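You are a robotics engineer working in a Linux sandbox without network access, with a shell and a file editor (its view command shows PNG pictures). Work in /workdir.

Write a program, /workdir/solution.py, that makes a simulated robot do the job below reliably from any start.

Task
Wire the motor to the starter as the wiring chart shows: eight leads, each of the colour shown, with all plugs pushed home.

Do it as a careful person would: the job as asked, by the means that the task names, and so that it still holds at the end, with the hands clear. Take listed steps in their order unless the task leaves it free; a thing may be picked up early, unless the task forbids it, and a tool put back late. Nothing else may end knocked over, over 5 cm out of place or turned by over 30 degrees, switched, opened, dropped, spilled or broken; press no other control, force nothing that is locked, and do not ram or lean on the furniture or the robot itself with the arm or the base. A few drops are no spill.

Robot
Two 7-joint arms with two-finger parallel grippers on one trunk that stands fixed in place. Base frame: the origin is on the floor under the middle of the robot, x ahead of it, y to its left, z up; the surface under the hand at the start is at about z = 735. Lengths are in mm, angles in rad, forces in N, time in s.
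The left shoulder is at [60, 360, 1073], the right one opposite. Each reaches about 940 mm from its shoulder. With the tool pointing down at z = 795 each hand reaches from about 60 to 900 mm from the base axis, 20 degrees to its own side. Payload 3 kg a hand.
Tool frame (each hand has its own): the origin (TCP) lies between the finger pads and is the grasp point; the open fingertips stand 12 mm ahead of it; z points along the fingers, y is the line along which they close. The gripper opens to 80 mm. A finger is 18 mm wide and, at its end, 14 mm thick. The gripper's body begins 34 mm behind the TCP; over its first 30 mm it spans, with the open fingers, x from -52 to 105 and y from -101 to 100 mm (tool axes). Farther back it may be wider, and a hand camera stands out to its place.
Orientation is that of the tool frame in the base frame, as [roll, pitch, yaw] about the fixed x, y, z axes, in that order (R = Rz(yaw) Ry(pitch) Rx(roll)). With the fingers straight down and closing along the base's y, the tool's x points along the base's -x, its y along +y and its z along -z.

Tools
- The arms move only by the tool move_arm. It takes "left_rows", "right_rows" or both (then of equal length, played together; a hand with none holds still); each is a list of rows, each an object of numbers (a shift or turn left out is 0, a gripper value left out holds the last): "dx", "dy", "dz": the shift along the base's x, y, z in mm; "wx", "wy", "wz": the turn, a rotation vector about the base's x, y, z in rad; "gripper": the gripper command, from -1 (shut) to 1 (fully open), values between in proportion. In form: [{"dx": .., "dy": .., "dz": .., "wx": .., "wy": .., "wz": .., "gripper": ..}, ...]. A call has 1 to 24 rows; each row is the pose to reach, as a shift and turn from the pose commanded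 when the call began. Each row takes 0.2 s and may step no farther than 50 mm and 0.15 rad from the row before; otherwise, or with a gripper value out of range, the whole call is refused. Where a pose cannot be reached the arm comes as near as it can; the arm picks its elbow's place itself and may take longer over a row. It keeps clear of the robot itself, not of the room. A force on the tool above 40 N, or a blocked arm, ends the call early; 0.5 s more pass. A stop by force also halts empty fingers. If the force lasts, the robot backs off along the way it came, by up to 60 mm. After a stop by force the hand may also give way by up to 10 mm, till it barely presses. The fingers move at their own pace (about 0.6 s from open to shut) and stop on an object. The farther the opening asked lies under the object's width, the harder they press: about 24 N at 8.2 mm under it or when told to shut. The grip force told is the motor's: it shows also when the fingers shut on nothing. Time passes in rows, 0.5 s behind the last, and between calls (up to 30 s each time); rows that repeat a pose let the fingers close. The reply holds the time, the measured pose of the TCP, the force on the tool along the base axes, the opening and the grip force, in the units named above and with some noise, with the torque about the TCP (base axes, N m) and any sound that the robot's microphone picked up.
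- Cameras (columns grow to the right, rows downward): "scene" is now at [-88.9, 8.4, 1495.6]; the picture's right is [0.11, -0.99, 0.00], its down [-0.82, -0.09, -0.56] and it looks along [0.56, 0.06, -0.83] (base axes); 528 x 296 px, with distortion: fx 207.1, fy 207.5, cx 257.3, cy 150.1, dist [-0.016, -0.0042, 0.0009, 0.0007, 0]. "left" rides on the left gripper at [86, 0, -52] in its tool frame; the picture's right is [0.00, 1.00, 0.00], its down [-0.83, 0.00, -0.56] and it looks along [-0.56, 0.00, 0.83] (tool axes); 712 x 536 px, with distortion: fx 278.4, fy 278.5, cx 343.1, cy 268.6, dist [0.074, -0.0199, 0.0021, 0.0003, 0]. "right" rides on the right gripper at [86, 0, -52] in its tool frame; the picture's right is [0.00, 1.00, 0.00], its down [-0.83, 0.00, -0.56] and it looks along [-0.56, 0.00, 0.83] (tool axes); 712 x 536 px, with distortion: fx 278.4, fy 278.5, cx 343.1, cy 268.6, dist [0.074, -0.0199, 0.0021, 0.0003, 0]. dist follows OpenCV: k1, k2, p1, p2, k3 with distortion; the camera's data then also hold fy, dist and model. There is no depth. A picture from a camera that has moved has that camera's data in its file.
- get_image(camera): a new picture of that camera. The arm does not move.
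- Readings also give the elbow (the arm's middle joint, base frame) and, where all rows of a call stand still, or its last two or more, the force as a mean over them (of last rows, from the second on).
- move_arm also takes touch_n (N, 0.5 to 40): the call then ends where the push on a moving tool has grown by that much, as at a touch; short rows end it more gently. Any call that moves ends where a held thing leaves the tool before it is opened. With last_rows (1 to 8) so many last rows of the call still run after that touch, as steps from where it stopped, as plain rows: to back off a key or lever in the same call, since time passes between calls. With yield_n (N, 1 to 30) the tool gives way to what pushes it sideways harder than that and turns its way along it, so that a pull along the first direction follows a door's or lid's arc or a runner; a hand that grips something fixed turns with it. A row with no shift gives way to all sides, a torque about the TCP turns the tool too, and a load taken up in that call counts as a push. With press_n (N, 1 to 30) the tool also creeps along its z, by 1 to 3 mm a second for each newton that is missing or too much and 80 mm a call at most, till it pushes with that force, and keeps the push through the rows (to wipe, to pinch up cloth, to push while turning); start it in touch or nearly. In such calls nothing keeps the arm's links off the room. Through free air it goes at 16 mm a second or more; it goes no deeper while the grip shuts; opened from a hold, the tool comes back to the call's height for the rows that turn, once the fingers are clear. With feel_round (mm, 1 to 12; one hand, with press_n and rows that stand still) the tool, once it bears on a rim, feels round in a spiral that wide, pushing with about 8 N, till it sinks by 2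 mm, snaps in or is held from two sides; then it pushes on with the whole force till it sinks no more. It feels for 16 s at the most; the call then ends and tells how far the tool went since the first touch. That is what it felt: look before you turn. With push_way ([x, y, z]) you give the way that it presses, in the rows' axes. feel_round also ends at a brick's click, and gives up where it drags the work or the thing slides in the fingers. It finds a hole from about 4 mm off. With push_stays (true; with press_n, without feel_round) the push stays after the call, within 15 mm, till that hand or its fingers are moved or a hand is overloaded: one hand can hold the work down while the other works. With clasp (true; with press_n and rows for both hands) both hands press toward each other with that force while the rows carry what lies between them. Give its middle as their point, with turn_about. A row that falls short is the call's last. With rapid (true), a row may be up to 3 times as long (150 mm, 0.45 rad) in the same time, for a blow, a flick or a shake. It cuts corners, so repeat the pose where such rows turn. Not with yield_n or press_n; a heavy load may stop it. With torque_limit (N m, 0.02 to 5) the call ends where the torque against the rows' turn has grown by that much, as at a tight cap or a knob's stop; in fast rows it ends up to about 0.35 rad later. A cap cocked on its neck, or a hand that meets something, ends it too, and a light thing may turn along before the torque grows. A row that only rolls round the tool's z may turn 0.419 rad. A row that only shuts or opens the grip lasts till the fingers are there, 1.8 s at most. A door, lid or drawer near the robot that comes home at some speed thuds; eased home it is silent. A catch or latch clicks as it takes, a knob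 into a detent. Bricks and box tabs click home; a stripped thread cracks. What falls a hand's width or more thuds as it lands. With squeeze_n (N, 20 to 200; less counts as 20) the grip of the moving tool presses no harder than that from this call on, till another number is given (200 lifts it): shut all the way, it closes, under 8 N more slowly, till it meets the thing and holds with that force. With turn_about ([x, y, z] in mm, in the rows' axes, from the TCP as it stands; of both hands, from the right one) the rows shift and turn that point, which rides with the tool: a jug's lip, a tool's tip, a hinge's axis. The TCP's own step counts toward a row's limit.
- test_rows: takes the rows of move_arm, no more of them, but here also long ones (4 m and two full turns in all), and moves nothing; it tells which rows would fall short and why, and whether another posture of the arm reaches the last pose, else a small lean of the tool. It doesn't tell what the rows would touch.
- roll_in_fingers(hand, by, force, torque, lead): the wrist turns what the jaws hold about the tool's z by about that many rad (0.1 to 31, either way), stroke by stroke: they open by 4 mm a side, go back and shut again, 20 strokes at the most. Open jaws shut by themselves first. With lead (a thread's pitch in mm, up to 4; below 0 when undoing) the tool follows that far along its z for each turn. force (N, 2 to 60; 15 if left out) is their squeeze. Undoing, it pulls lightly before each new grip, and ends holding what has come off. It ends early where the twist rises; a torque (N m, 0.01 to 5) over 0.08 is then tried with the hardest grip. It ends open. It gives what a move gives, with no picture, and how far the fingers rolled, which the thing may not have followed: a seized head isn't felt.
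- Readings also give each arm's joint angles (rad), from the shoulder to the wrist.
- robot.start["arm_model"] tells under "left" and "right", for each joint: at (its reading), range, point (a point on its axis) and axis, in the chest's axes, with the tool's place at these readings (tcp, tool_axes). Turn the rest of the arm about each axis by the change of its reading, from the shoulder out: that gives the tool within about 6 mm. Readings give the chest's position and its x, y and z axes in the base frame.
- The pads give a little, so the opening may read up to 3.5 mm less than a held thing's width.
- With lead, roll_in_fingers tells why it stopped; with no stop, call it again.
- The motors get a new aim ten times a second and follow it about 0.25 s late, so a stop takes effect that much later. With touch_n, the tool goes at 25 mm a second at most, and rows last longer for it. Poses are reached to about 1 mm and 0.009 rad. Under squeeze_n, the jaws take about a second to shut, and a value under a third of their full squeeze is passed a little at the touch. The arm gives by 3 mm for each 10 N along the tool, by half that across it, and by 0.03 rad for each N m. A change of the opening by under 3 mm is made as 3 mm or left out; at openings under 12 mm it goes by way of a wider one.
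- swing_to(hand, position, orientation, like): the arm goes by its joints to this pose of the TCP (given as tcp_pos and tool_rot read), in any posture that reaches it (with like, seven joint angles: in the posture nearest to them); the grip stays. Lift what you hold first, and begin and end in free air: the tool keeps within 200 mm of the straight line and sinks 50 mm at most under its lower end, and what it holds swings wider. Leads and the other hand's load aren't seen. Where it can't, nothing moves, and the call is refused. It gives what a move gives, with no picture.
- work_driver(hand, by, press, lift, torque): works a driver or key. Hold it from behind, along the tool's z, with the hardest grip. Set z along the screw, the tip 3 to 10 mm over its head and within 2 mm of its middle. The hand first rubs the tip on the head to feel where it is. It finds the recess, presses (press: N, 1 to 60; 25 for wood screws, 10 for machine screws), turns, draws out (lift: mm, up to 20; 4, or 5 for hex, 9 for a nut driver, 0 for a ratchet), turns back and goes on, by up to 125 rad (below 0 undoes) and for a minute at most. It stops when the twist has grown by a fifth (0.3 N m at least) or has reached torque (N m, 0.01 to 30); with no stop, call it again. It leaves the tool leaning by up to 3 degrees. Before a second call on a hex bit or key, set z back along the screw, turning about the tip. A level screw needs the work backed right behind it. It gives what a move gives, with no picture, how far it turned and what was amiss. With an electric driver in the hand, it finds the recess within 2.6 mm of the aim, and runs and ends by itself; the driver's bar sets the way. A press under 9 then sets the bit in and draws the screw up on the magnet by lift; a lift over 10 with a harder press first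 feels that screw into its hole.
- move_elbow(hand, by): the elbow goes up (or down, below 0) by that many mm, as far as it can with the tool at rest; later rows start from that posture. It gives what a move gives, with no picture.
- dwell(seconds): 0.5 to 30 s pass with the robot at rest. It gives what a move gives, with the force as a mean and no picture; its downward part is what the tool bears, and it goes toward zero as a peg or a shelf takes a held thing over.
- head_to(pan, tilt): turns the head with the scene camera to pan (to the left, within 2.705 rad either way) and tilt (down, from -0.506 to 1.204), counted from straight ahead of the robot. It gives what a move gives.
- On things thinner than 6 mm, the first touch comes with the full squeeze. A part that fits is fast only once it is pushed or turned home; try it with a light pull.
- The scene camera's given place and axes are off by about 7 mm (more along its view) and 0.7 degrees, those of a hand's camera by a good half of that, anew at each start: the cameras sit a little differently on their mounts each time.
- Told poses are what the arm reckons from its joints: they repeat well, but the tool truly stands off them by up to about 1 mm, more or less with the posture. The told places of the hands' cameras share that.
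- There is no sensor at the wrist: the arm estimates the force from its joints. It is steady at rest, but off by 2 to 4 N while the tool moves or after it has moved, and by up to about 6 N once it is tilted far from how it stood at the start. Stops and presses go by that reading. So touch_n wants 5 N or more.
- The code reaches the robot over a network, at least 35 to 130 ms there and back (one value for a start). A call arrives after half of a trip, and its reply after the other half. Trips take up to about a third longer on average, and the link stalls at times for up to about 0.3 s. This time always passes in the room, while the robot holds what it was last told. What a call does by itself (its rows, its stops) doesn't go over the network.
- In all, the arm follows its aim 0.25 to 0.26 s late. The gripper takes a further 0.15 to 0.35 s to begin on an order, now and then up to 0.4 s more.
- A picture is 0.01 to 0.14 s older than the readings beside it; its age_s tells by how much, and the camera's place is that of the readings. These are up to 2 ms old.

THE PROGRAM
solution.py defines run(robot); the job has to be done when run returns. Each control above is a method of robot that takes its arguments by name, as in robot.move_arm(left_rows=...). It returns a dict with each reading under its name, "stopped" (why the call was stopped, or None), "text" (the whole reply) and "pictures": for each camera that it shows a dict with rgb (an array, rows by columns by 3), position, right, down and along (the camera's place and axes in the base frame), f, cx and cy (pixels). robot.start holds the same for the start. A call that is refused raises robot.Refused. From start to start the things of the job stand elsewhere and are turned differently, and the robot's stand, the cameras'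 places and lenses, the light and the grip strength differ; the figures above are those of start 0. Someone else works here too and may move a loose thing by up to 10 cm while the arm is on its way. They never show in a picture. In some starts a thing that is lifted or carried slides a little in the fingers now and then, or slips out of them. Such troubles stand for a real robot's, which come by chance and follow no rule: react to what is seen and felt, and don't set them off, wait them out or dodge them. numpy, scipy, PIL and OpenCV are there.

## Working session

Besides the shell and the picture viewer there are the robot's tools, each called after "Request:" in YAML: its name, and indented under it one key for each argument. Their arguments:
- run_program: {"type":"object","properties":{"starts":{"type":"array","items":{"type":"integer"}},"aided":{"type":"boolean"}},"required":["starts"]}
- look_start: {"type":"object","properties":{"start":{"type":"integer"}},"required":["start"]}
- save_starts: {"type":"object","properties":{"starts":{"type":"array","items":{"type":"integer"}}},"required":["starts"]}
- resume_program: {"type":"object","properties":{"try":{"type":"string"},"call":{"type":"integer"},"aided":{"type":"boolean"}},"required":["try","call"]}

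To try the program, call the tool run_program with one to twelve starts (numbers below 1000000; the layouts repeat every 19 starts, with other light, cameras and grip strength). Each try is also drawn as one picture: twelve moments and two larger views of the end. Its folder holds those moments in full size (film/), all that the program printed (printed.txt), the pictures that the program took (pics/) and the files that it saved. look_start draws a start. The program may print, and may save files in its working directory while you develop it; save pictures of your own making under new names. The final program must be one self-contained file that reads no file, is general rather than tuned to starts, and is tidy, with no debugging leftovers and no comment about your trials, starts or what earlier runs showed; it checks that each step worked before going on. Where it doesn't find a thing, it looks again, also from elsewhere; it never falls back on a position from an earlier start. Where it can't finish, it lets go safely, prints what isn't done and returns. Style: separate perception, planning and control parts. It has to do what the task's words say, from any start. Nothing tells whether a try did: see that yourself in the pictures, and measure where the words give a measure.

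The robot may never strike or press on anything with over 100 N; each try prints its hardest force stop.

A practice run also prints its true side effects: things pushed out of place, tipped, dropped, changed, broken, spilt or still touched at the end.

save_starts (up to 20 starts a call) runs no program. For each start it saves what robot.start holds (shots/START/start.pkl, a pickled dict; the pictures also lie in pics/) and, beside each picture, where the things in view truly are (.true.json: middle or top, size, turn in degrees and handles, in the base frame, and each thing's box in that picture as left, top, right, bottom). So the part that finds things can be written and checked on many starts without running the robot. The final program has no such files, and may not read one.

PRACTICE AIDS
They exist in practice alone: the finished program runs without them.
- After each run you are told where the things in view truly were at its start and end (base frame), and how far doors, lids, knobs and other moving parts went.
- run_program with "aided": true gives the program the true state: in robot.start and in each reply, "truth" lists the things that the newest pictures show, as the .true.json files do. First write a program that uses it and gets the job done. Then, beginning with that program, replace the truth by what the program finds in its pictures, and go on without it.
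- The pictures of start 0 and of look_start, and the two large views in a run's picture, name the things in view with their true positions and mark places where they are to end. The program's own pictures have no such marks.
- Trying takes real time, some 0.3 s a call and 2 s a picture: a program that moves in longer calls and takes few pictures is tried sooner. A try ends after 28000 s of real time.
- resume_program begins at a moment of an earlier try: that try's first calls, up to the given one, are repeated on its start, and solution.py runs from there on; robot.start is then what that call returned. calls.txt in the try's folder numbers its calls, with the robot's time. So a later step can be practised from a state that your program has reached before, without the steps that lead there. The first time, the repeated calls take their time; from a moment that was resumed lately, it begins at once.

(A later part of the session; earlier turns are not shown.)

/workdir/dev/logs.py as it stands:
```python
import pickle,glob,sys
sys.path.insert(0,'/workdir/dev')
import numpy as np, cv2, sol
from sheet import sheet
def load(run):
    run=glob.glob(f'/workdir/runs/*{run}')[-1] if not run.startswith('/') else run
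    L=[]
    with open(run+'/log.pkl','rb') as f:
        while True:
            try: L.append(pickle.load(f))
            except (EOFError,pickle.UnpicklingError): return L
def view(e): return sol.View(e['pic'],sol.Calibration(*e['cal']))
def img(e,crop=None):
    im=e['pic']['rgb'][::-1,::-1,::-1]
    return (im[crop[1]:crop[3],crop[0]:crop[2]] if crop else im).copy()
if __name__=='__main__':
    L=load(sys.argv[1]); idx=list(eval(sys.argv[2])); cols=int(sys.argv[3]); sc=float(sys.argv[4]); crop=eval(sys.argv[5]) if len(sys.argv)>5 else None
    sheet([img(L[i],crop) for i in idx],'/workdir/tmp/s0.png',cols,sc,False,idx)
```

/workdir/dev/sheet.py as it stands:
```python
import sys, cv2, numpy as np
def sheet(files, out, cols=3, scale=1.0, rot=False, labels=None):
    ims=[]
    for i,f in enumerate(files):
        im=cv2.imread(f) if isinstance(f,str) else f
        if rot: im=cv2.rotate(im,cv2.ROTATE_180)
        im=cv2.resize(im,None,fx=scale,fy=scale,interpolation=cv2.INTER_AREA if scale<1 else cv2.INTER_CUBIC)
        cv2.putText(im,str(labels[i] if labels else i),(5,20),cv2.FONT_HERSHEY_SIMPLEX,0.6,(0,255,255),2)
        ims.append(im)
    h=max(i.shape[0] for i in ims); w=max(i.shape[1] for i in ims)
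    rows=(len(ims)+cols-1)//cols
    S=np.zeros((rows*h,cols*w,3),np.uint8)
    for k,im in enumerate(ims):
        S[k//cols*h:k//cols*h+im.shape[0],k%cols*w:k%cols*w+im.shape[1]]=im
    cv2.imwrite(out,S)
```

View /workdir/runs/023_start11/film.png

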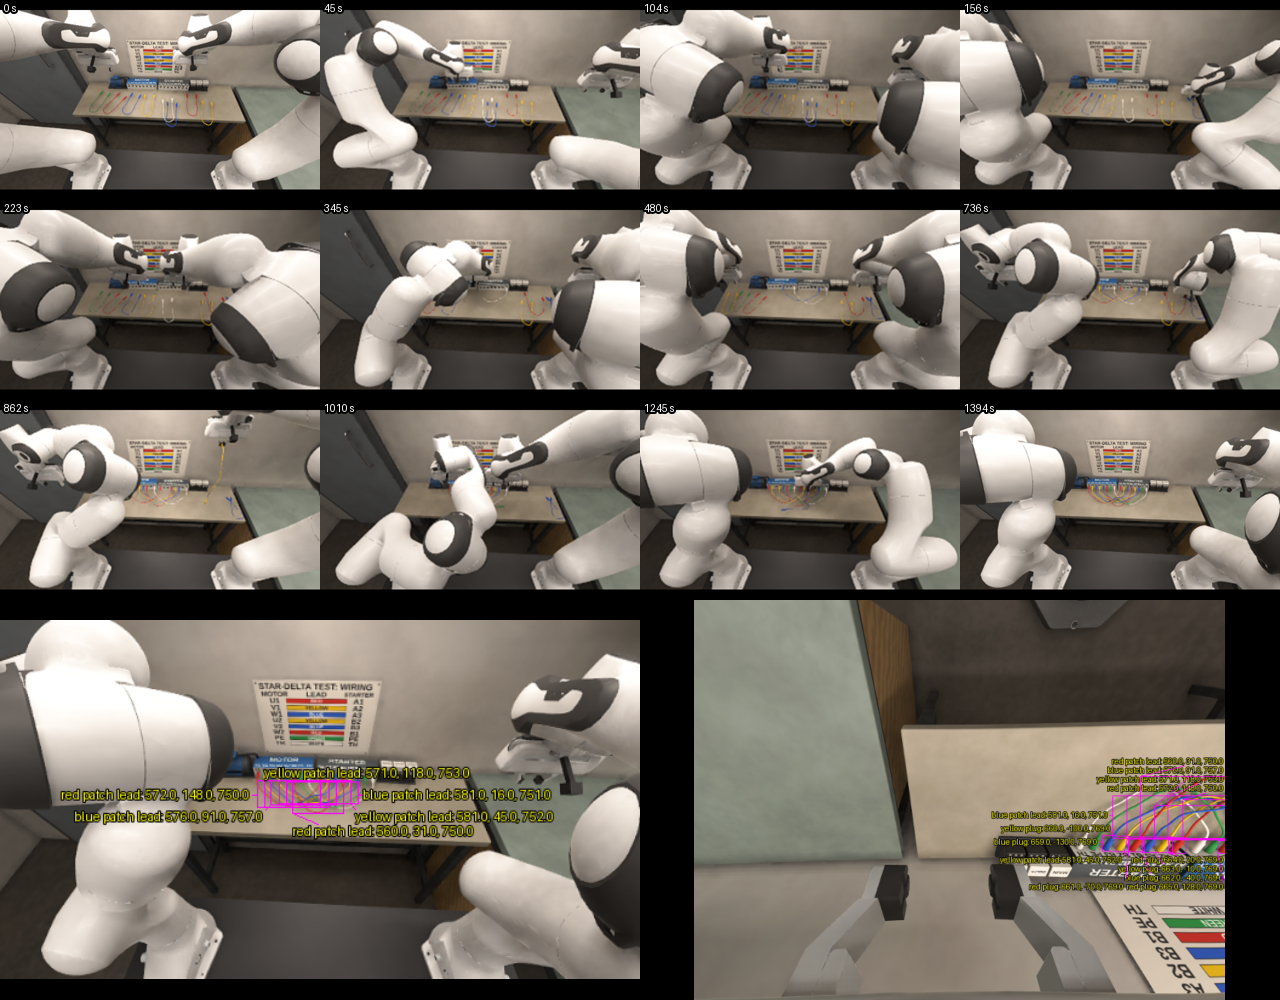

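```bash
cd /workdir && grep -v -E "^(move|box |rings)" runs/023_start11/dev.txt | cut -c1-170 | grep -n -B22 -A6 MISHAP | cut -c1-150 | head -80; grep -v -E "^(move|PIC|box |rings)" runs/023_start11/dev.txt | tail -18 | cut -c1-120
```

```text
310-close green [-172.6 -191.2    6. ] y-85 p-0.0 s0.75 crowd 0.00 back 3.00 lean 0.00
311-down 0.00 [-0.6 -0.1  0.8]
312-shut 10.60 26.00
313-PIC 164 right t 1037.20
314-PIC 165 right t 1039.40
315-held green [ 2.8  0.  -8.9] y0 p0.2 s0.75 | firm green [ 2.8  0.  -9. ] y-0 p-0.1 s1.00
316-probe 3.66 [-6.1  2.8 -0.4] [ 8.3  0.3 -1.6]
317-push 13.80 [-17.5   1.3   3. ] heard: snap
318-PIC 166 right t 1050.90
319-seated 14 green [ -19.  -205.2   34.1] y-1 p0.2 s0.67 out 0.07
320-PIC 167 left t 1055.30
321-PIC 168 right t 1056.60
322-PIC 169 left t 1059.90
323-PIC 170 right t 1061.10
324-SURVEY [0, 1, 3, 4, 5, 6, 7, 8, 9, 11, 12, 13, 14, 15] [('blue', 2, 0.0)]
325-STEP -1 blue [ -79.5 -553.5    6. ] y30 p0.0 s0.87 -> 10 [array([-83.1, -85.6, 140. ])] cost 3.31
326-PIC 171 right t 1071.40
327-PIC 172 right t 1073.70
328-close blue [ -83.4 -554.4    6. ] y27 p-0.0 s0.62 crowd 0.25 back 3.00 lean 0.00
329-down 0.00 [0.1 0.  6.8]
330-down [-26.8 -13.5  -0. ] [-27.1 -13.6   0.1]
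331-shut 2.50 25.80
332:MISHAP the fingers missed a blue plug
333-PIC 173 left t 1093.40
334-PIC 174 right t 1094.70
335-PIC 175 left t 1098.10
336-PIC 176 right t 1099.40
337-SURVEY [0, 1, 3, 4, 5, 6, 7, 8, 9, 11, 12, 13, 14, 15] [('blue', 2, 0.0)]
338-STEP -1 blue [ -49.5 -540.     6. ] y22 p0.0 s0.95 -> 10 [array([-83.1, -85.6, 140. ])] cost 4.74
339-PIC 177 right t 1109.20
340-PIC 178 right t 1111.70
341-close blue [ -56.3 -539.9    6.8] y19 p-4.0 s0.75 crowd 0.18 back 3.00 lean 0.14
342-down 0.00 [0.5 0.1 7.9]
343-down [-28.4  -9.7  -0. ] [-29.   -9.8   0.5]
344-shut 5.30 25.90
345:MISHAP the fingers missed a blue plug
346-PIC 179 left t 1134.50
347-PIC 180 right t 1136.00
348-PIC 181 left t 1140.10
349-PIC 182 right t 1141.30
350-SURVEY [0, 1, 3, 4, 5, 6, 7, 8, 9, 11, 12, 13, 14, 15] [('blue', 2, 0.0)]
351-STEP -1 Grip(place=array([-102.9, -555.4,    4. ]), yaw=np.float64(0.3054326190990061), lean=0.0, cost=13.8) -> None [array([-145.2, -450. ,   40.
push 13.33 [-19.5   1.2   5. ] heard: snap
seated 2 blue [-15.1 175.8  34.1] y1 p0.3 s0.66 out -0.08
seated 0 red [-16.1 235.9  34. ] y1 p0.1 s0.72 out -0.27
seated 1 yellow [-15.1 205.6  34.1] y1 p0.2 s0.65 out -0.21
seated 2 blue [-15.3 175.7  34.1] y1 p0.3 s0.66 out 0.07
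seated 3 yellow [-13.9 145.6  34.1] y1 p0.1 s0.65 out -0.26
seated 4 blue [-13.8 115.8  34.1] y1 p0.3 s0.66 out 0.06
seated 5 red [-12.7  85.7  34. ] y1 p0.2 s0.69 out -0.17
seated 6 green [-12.   56.   34.1] y1 p0.4 s0.66 out -0.13
seated 7 white [-12.3  25.9  34. ] y1 p0.0 s0.99 out 0.04
seated 8 red [-13.4 -22.5  34. ] y-3 p0.1 s0.72 out 0.18
seated 9 yellow [-14.8 -54.5  34.1] y-2 p0.2 s0.68 out 0.15
seated 10 blue [-16.8 -84.5  34.1] y-2 p0.3 s0.67 out 0.35
seated 11 red [ -17.5 -114.7   34. ] y-2 p0.1 s0.73 out -0.03
seated 12 yellow [ -18.6 -144.5   34. ] y-2 p0.1 s0.68 out 0.18
seated 13 blue [ -19.8 -174.3   34.1] y-3 p0.2 s0.68 out 0.19
seated 14 green [ -21.  -204.6   34. ] y-2 p0.2 s0.65 out -0.08
seated 15 white [ -23.3 -234.1   34. ] y-2 p-0.0 s0.97 out 0.11
```

```bash
cd /workdir && python3 dev/logs.py 023_start11 "[171,172,177,178]" 2 1.0; ls -t tmp/*.png | head -2; grep -v -E "^(move|box |rings|PIC)" runs/023_start11/dev.txt | tail -42 | head -26| cut -c1-150
```

```text
tmp/s0.png
tmp/s1.png
push 14.58 [-22.   10.4  -0.1]  0.00
push 14.66 [-22.3  10.4  -2.5]  0.00
push 14.66 [-22.1  10.3  -2.7]  0.00
push 15.86 [-21.9   9.6  -3.7]  2.00
push 16.26 [-20.   12.2  -6.7]  2.00
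push 16.45 [-23.1  10.7  -5.9]  0.00
push 18.66 [-22.   11.6  -4.5]  -4.00
held blue [ 2.9  0.3 -8. ] y0 p-0.3 s1.03 | firm blue [ -2.3   0.  -10.8] y0 p-6.7 s1.05
probe 3.20 [-5.6  1.4 -0.4] [ 8.1  0.4 -0.2]
feel 8.46 [13.4  0.6 -1.4]
push 10.62 [-21.2  -4.9   6.4] 
push 12.02 [-18.5  -2.8   2.6]  0.00
push 13.42 [-21.5  -3.9   4.9]  0.00
push 14.71 [-18.3  -2.8   2.1]  0.00
push 19.28 [-10.1  -0.7   0.4] heard: snap 0.00
seated 10 blue [-16.9 -84.4  34.1] y-2 p0.3 s0.67 out 0.38
SURVEY [0, 1, 3, 4, 5, 6, 7, 8, 9, 10, 11, 12, 13, 14, 15] [('blue', 1, 20.0)]
SURVEY [0, 1, 3, 4, 5, 6, 7, 8, 9, 10, 11, 12, 13, 14, 15] [('blue', 1, 0.0)]
STEP 1 blue [-216.    91.5    6. ] y105 p0.0 s1.22 -> 2 [] cost 0.00
close blue [-216.2   92.5    6. ] y106 p-0.0 s0.75 crowd 0.00 back 3.00 lean 0.00
down 0.00 [ 0.4  0.2 -0.2]
shut 10.90 25.80
held blue [ 2.9  0.  -8. ] y0 p0.2 s0.75 | firm blue [ 2.7  0.6 -7.9] y0 p0.2 s0.97
probe 3.58 [-5.3  0.7  0.2] [ 8.3  0.3 -0.3]
push 13.33 [-19.5   1.2   5. ] heard: snap
seated 2 blue [-15.1 175.8  34.1] y1 p0.3 s0.66 out -0.08
```

View /workdir/tmp/s0.png

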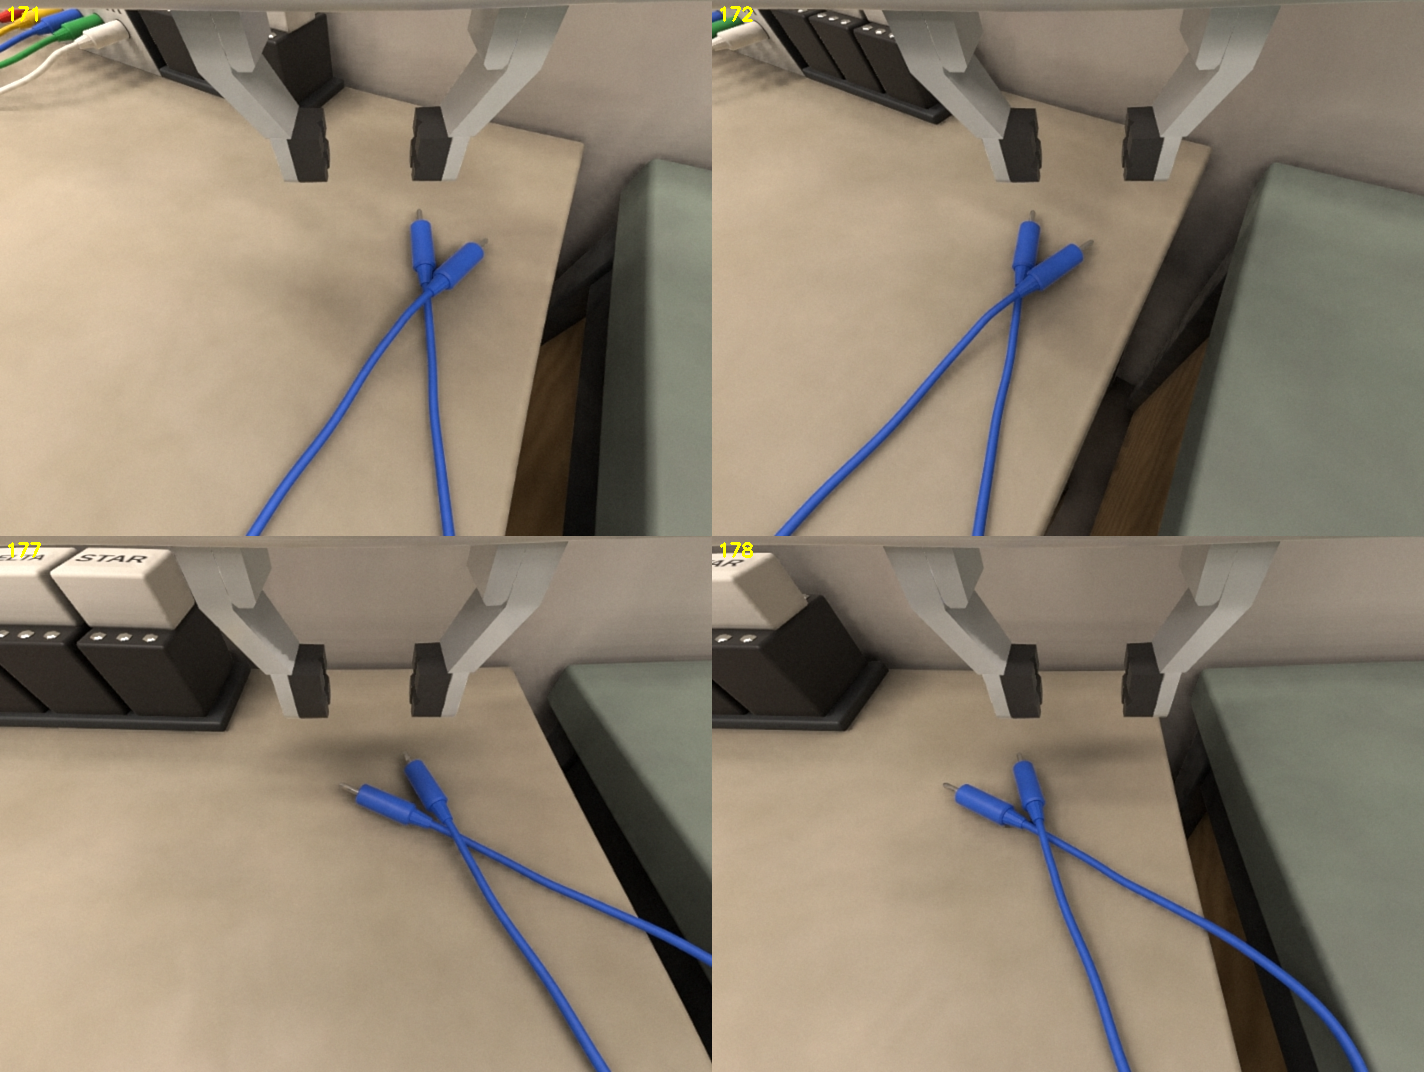

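```bash
cd /workdir && grep -v -E "^(box |rings)" runs/023_start11/dev.txt | awk '/STEP -1 Grip/{f=1} f' | head -90 | cut -c1-170 | grep -v "^move" | head -50; cat src/40_plan.py
```

```text
STEP -1 Grip(place=array([-102.9, -555.4,    4. ]), yaw=np.float64(0.3054326190990061), lean=0.0, cost=13.8) -> None [array([-145.2, -450. ,   40. ])] cost 16.92
down 0.00 [0.4 0.1 0.9]
shut on cable 2.50 [-102.6 -555.3   13.2]
PIC 183 left t 1178.50
PIC 184 right t 1179.80
PIC 185 left t 1183.20
PIC 186 right t 1184.50
SURVEY [0, 1, 3, 4, 5, 6, 7, 8, 9, 11, 12, 13, 14, 15] [('blue', 2, 0.0)]
STEP -1 blue [ -64.5 -433.5    6. ] y-38 p0.0 s1.21 -> 10 [array([-83.1, -85.6, 140. ])] cost 3.37
PIC 187 right t 1193.40
PIC 188 right t 1196.50
close blue [ -67.7 -431.7    6. ] y-41 p0.0 s0.74 crowd 0.00 back 3.00 lean 0.00
down 0.00 [ 0.4 -0.2 -0. ]
shut 10.60 25.70
PIC 189 right t 1218.40
PIC 190 right t 1220.70
held blue [ 2.6  0.  -8.2] y0 p0.0 s0.74 | firm blue [ 2.9  0.3 -8. ] y0 p-0.3 s1.03
probe 3.18 [-5.9  4.2 -0.6] [ 8.5  0.8 -0.3]
feel 9.56 [14.9  0.8  1.7]
push 11.17 [-20.6  10.2  -3. ] 
push 12.58 [-17.5  11.8  -4.4]  0.00
push 14.58 [-22.   10.4  -0.1]  0.00
push 14.66 [-22.3  10.4  -2.5]  0.00
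push 14.66 [-22.1  10.3  -2.7]  0.00
push 15.86 [-21.9   9.6  -3.7]  2.00
push 16.26 [-20.   12.2  -6.7]  2.00
push 16.45 [-23.1  10.7  -5.9]  0.00
push 18.66 [-22.   11.6  -4.5]  -4.00
PIC 191 right t 1254.90
PIC 192 right t 1257.30
held blue [ 2.9  0.3 -8. ] y0 p-0.3 s1.03 | firm blue [ -2.3   0.  -10.8] y0 p-6.7 s1.05
probe 3.20 [-5.6  1.4 -0.4] [ 8.1  0.4 -0.2]
feel 8.46 [13.4  0.6 -1.4]
push 10.62 [-21.2  -4.9   6.4] 
push 12.02 [-18.5  -2.8   2.6]  0.00
push 13.42 [-21.5  -3.9   4.9]  0.00
# ----------------------------------------------------------------------------- planning

HANG_HEIGHT = 450.0                 # a lead held by one end at this height hangs free of the table
MOST_NOD = 0.13                     # bent forward farther than this, the gripper would touch the boxes
MOST_LEAN = 0.28                    # and leaning back farther than this, the fingertips would
FINGER_ROOM = patch(np.arange(-10, 11, 2.0), np.arange(10.5, 26, 1.5))


@dataclass(eq=False)
class Reach:
    """Where an arm gets to with its fingers down, or tilted so that its wrist is nearer to the shoulder."""
    side: int
    shoulder: np.ndarray
    HAND_LENGTH, NEAREST, FARTHEST = 230.0, 272.0, 798.0
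    TILTS = np.radians(np.arange(0, 41, 5))

    def wrist(self, point, tilt=0.0):
        """The wrist's place as seen from the shoulder."""
        offset = point - self.shoulder
        return offset + self.HAND_LENGTH * (np.cos(tilt) * Z - np.sin(tilt) * unit(offset * (X + Y)))

    def strain(self, point, yaw=0.0, tilt=0.0):
        """0 for a pose well within reach, growing toward the limits, infinite beyond them."""
        wrist = self.wrist(point, tilt)
        distance, bearing = np.linalg.norm(wrist), np.arctan2(wrist[1], wrist[0])
        across_chest = -self.side * bearing > np.radians(65 if wrist[2] > 100 else 55)
        if not self.NEAREST < distance < self.FARTHEST or across_chest or abs(yaw - bearing) > np.radians(143):
            return np.inf
        return max(0.0, (distance - 640) / 160, (315 - distance) / 45) + tilt

    def least_tilt(self, point):
        distances = np.linalg.norm(self.wrist(point, self.TILTS[:, None]), axis=1)
        return self.TILTS[min(np.sum(distances > self.FARTHEST - 20), len(self.TILTS) - 1)]

    def route_strain(self, route):
        """The strain of a route through the air that ends with the fingers down."""
        return max(self.strain(route[-1]), *(self.strain(point, tilt=self.least_tilt(point)) for point in route))

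    def pose_at(self, point):
        return point, Rotation.from_rotvec(self.least_tilt(point) * unit(np.cross(point - self.shoulder, Z)))

    def within(self, point):
        """The place nearest to a point, and at its height, that the arm gets to with its fingers down."""
        wrist = self.wrist(point)
        limits = np.sqrt(np.maximum(np.array([self.NEAREST + 8, self.FARTHEST]) ** 2 - wrist[2] ** 2, 0))
        out = np.linalg.norm(wrist[:2])
        return point + wrist * (X + Y) * (np.clip(out, *limits) / out - 1)


@dataclass
class Grip:
    """Where the fingers close, and how the hand is turned and leans back."""
    place: np.ndarray
    yaw: float
    lean: float = 0.0
    cost: float = 0.0

    @property
    def axes(self):
        return hand_axes(self.yaw, self.lean)

    def clears(self, panel):
        return panel.distance(self.place + self.axes.apply(HAND_OUTLINE)).min() > 1.5


@dataclass
class Step:
    """A hand takes a plug (with none: a cable) to a socket or, with no socket, to a spot on the table.

    With a route, it lifts the whole lead up to far_end and lays it down along that route on its way.
    """
    cost: float
    side: int
    plug: Plug
    grip: Grip
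    socket: int = None
    route: list = field(default_factory=list)
    far_end: np.ndarray = None


GRIP_CHOICES = sorted((0.1 * (back - 3) + 2 * abs(turn) + 2 * lean, back, turn, lean) for back in range(3, 10)
                      for turn in np.radians(np.arange(-26, 27, 2)) for lean in np.radians([0, 8]))


def plan_grip(plug, reach, panel):
    """The grip nearest to a plug's middle and direction that the arm can take, or None."""
    for cost, back, turn, lean in GRIP_CHOICES:
        grip = Grip(plug.at(-back), wrap(plug.yaw + turn), lean)
        grip.cost = cost + reach.strain(grip.place, grip.yaw)
        if np.isfinite(grip.cost) and grip.clears(panel):
            return grip
    return None


def holding_pose(held, tip, yaw):
    """The hand's pose that holds a plug level, in this direction, with its pin's tip at this place."""
    axes = hand_axes(yaw) * hand_axes(held.yaw, min(held.pitch, MOST_NOD)).inv()
    return tip - axes.apply(held.at(PIN_TIP)), axes


def crowding(table, grip):
    """The share of the fingers' room that other things take up."""
    return float(np.mean(table.sample(table.taken, laid_out(FINGER_ROOM, grip.place, grip.yaw)) > 0.5))


def clearest_entry(table, plug, grip):
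    """The shift along the cable to where the fingers have most room to come down behind a plug."""
    return min((-back * heading(plug.yaw) for back in (20, 30, 40, 50)),
               key=lambda shift: crowding(table, replace(grip, place=grip.place + shift)))


def handedness(lead, plug):
    """1 if the cable curves off to the plug's right, so that it is the lead's left plug; else -1."""
    return 1 if (lead.course.mean(axis=0) - plug.middle[:2]) @ heading(plug.yaw + np.pi / 2)[:2] < 0 else -1


def far_end(lead, grip):
    return max(lead.course[[0, -1]], key=lambda end: np.linalg.norm(end - grip.place[:2]))


def landing(socket):
    """Where a half-wired lead's other plug is laid: before its socket, beyond the loops of wired leads."""
    return np.array([-200.0, 0.85 * socket[1], 0.0])


def wiring_route(socket, other):
    """Brings the held plug to its socket and leaves the hanging one at the other socket's landing."""
    (x, y, _), way = socket, np.sign(other[1] - socket[1])
    return [np.array(p) for p in ((-152.0, y + way * 205, HANG_HEIGHT), (-152, y + way * 195, 385),
                                  (-155, y + way * 60, 250), (x - 80, y, 140))]


def parking_route(panel, y, hand, distance=85.0):
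    """Lays the lead out as a U that opens toward the wall, with the held plug this far before the boxes."""
    front = panel.distance(y * Y)
    return [np.array(p) + front * X for p in ((-30, y - hand * 72, HANG_HEIGHT), (-35, y - hand * 72, 385),
                                              (-150, y - hand * 50, 230), (-125, y, 110), (-distance, y, 40))]


def lies_before(lead, left, right):
    """Whether a lead lies where the loop between two sockets will come."""
    y = np.append(lead.course[:, 1], [plug.middle[1] for plug in lead.plugs])
    return np.any((y < left[1] + 40) & (y > right[1] - 40))


def cheapest(steps):
    return min((step for step in steps if np.isfinite(step.cost)), key=lambda step: step.cost, default=None)


class Planner:
    """Chooses the next step from what lies on the table.

    A wired lead loops over the table in front of its sockets, so leads that lie there are first
    put aside. Leads are taken from the top, and each is finished before the next is begun.
    """

    def __init__(self, wires, reaches, panel, top):
        self.wires, self.reaches, self.panel, self.top = wires, reaches, panel, top
        self.colours = {socket: wire.colour for wire in wires for socket in (wire.motor, wire.starter)}
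        self.plugged = set()
        self.failures = []

    def open_sockets(self, wire):
        return [socket for socket in (wire.motor, wire.starter) if socket not in self.plugged]

    def leads_on(self, table):
        """The leads on the table that still have a loose plug."""
        leads = []
        for colour in COLOURS:
            sockets = {socket for socket, wanted in self.colours.items() if wanted == colour}
            outlets = self.panel.sockets[list(sockets & self.plugged)]
            leads += find_leads(table, self.top, colour, len(sockets - self.plugged), outlets)
        return leads

    def seated_plug(self, socket):
        box = self.panel.box_of(socket)
        return Plug(self.colours[socket], box.place(SOCKETS[socket] - BODY_FRONT * X), box.yaw, socket=socket)

    def nearest_side(self, socket):
        return min(self.reaches, key=lambda reach: np.linalg.norm(reach.wrist(self.panel.sockets[socket]))).side

    def reseating_step(self, socket):
        """The step that pulls a plug out and pushes it in again."""
        grip = Grip(landing(self.panel.sockets[socket]), 0.0)
        return Step(0.0, self.nearest_side(socket), self.seated_plug(socket), grip, socket)

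    def grip_cost(self, table, lead, grip, side):
        failed = sum(4 if step.side == side else 2.5 for step in self.failures
                     if np.linalg.norm(step.grip.place - grip.place) < 20)
        return grip.cost + min(30 * crowding(table, grip), 2.0) + failed + 8 * (lead.covered > 1) + 0.05 * lead.covered

    def plug_grips(self, table, lead):
        for plug in lead.plugs:
            for reach in self.reaches:
                if grip := plan_grip(plug, reach, self.panel):
                    yield self.grip_cost(table, lead, grip, reach.side) + 3 * max(0.0, 1 - plug.score), plug, grip, reach

    def finishing_steps(self, table, leads, wire):
        """Steps that plug in the second end of a half-wired lead."""
        socket, = self.open_sockets(wire)
        target, outlet = self.panel.sockets[[socket, wire.motor + wire.starter - socket]] - 20 * X
        for lead in leads:
            if lead.colour == wire.colour and len(lead.plugs) == 1 \
                    and np.linalg.norm(lead.course[40:] - outlet[:2], axis=1).min() < 45:
                for cost, plug, grip, reach in self.plug_grips(table, replace(lead, covered=0.0)):
                    yield Step(cost + reach.strain(target), reach.side, plug, grip, socket)

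    def relaying_steps(self, wire):
        """Steps that pull out a half-wired lead's first plug and lay the lead anew."""
        empty, = self.open_sockets(wire)
        plug = self.seated_plug(wire.motor + wire.starter - empty)
        for reach in self.reaches:
            for first, second in ((plug.socket, empty), (empty, plug.socket)):
                ends = self.panel.sockets[[first, second]]
                cost = 8 + reach.strain(plug.middle) + self.wiring_strain(reach, *ends) + 0.5 * (second == empty)
                yield Step(cost, reach.side, plug, Grip(plug.middle, plug.yaw), first, wiring_route(*ends),
                           landing(self.panel.sockets[empty]))

    def wiring_strain(self, reach, socket, other):
        """How hard it is for one arm to begin a wire at this socket, and for either to finish it."""
        finish = min(max(r.strain(landing(other)), r.strain(other - 15 * X)) for r in self.reaches)
        return reach.route_strain(wiring_route(socket, other) + [socket - 15 * X]) + min(finish, 3.0)

    def starting_steps(self, table, lead, wire):
        for cost, plug, grip, reach in self.plug_grips(table, lead):
            for first, second, hand in ((wire.motor, wire.starter, 1), (wire.starter, wire.motor, -1)):
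                ends = self.panel.sockets[[first, second]]
                total = cost + self.wiring_strain(reach, *ends) + 1.5 * (hand != handedness(lead, plug))
                yield Step(total, reach.side, plug, grip, first, wiring_route(*ends), far_end(lead, grip))

    def parking_steps(self, table, lead, others):
        for cost, plug, grip, reach in self.plug_grips(table, lead):
            hand = handedness(lead, plug)
            edge = self.top.left if reach.side > 0 else -self.top.right
            for middle in reach.side * np.arange(edge - (85 if hand == reach.side else 115), 325, -10):
                route = parking_route(self.panel, middle + 36 * hand, hand)
                overlap = sum((1 + 3 * (other.colour == lead.colour)) * np.mean(np.abs(other.course[:, 1] - middle) < 65)
                              for other in others)
                room = min(30 * crowding(table, Grip(route[-1], 0.0)), 2.0)
                total = cost + reach.route_strain(route) + overlap + room - abs(middle) / 1000
                yield Step(total, reach.side, plug, grip, None, route, far_end(lead, grip))

    def freeing_steps(self, table, lead):
        """Steps that take a lead by its cable and lay it aside, for when its plugs cannot be had."""
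        for k in range(2, 60, 2):
            x, y = lead.course[k - 2] - lead.course[k + 2]
            grip = Grip(np.append(lead.course[k], 4.0), np.arctan2(y, x), cost=12 + 0.1 * k)
            if grip.clears(self.panel) and self.top.bears(grip.place, 10):
                for reach in self.reaches:
                    cost = self.grip_cost(table, lead, grip, reach.side) + reach.strain(grip.place, grip.yaw)
                    route = parking_route(self.panel, reach.side * 450.0, reach.side, 140.0)
                    yield Step(cost, reach.side, None, grip, None, route, far_end(lead, grip))

    def clearing_step(self, table, lead, leads):
        others = [other for other in leads if other is not lead]
        return cheapest([*self.parking_steps(table, lead, others), *self.freeing_steps(table, lead)])

    def next_step(self, table, last_resort):
        """The cheapest step that brings the job on, or None. As a last resort, work may be undone."""
        leads = self.leads_on(table)
        note("SURVEY", sorted(self.plugged), [(l.colour, len(l.plugs), l.covered) for l in leads])  #DEV
        for wire in self.wires:
            if len(self.open_sockets(wire)) == 1:
                steps = list(self.finishing_steps(table, leads, wire))
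                return cheapest(steps + list(self.relaying_steps(wire)) if steps or last_resort else steps)
        clearing = {lead: self.clearing_step(table, lead, leads) for lead in leads}
        choices = []
        for wire in filter(self.open_sockets, self.wires):
            ends = self.panel.sockets[[wire.motor, wire.starter]]
            for lead in (lead for lead in leads if lead.colour == wire.colour):
                in_way = [other for other in leads if other is not lead and lies_before(other, *ends)]
                choices += [replace(step, cost=step.cost + 3 + 2 * len(in_way))
                            for step in map(clearing.get, in_way or [lead]) if step and (in_way or not step.plug)]
                if not in_way:
                    choices += self.starting_steps(table, lead, wire)
        return cheapest(choices)
```

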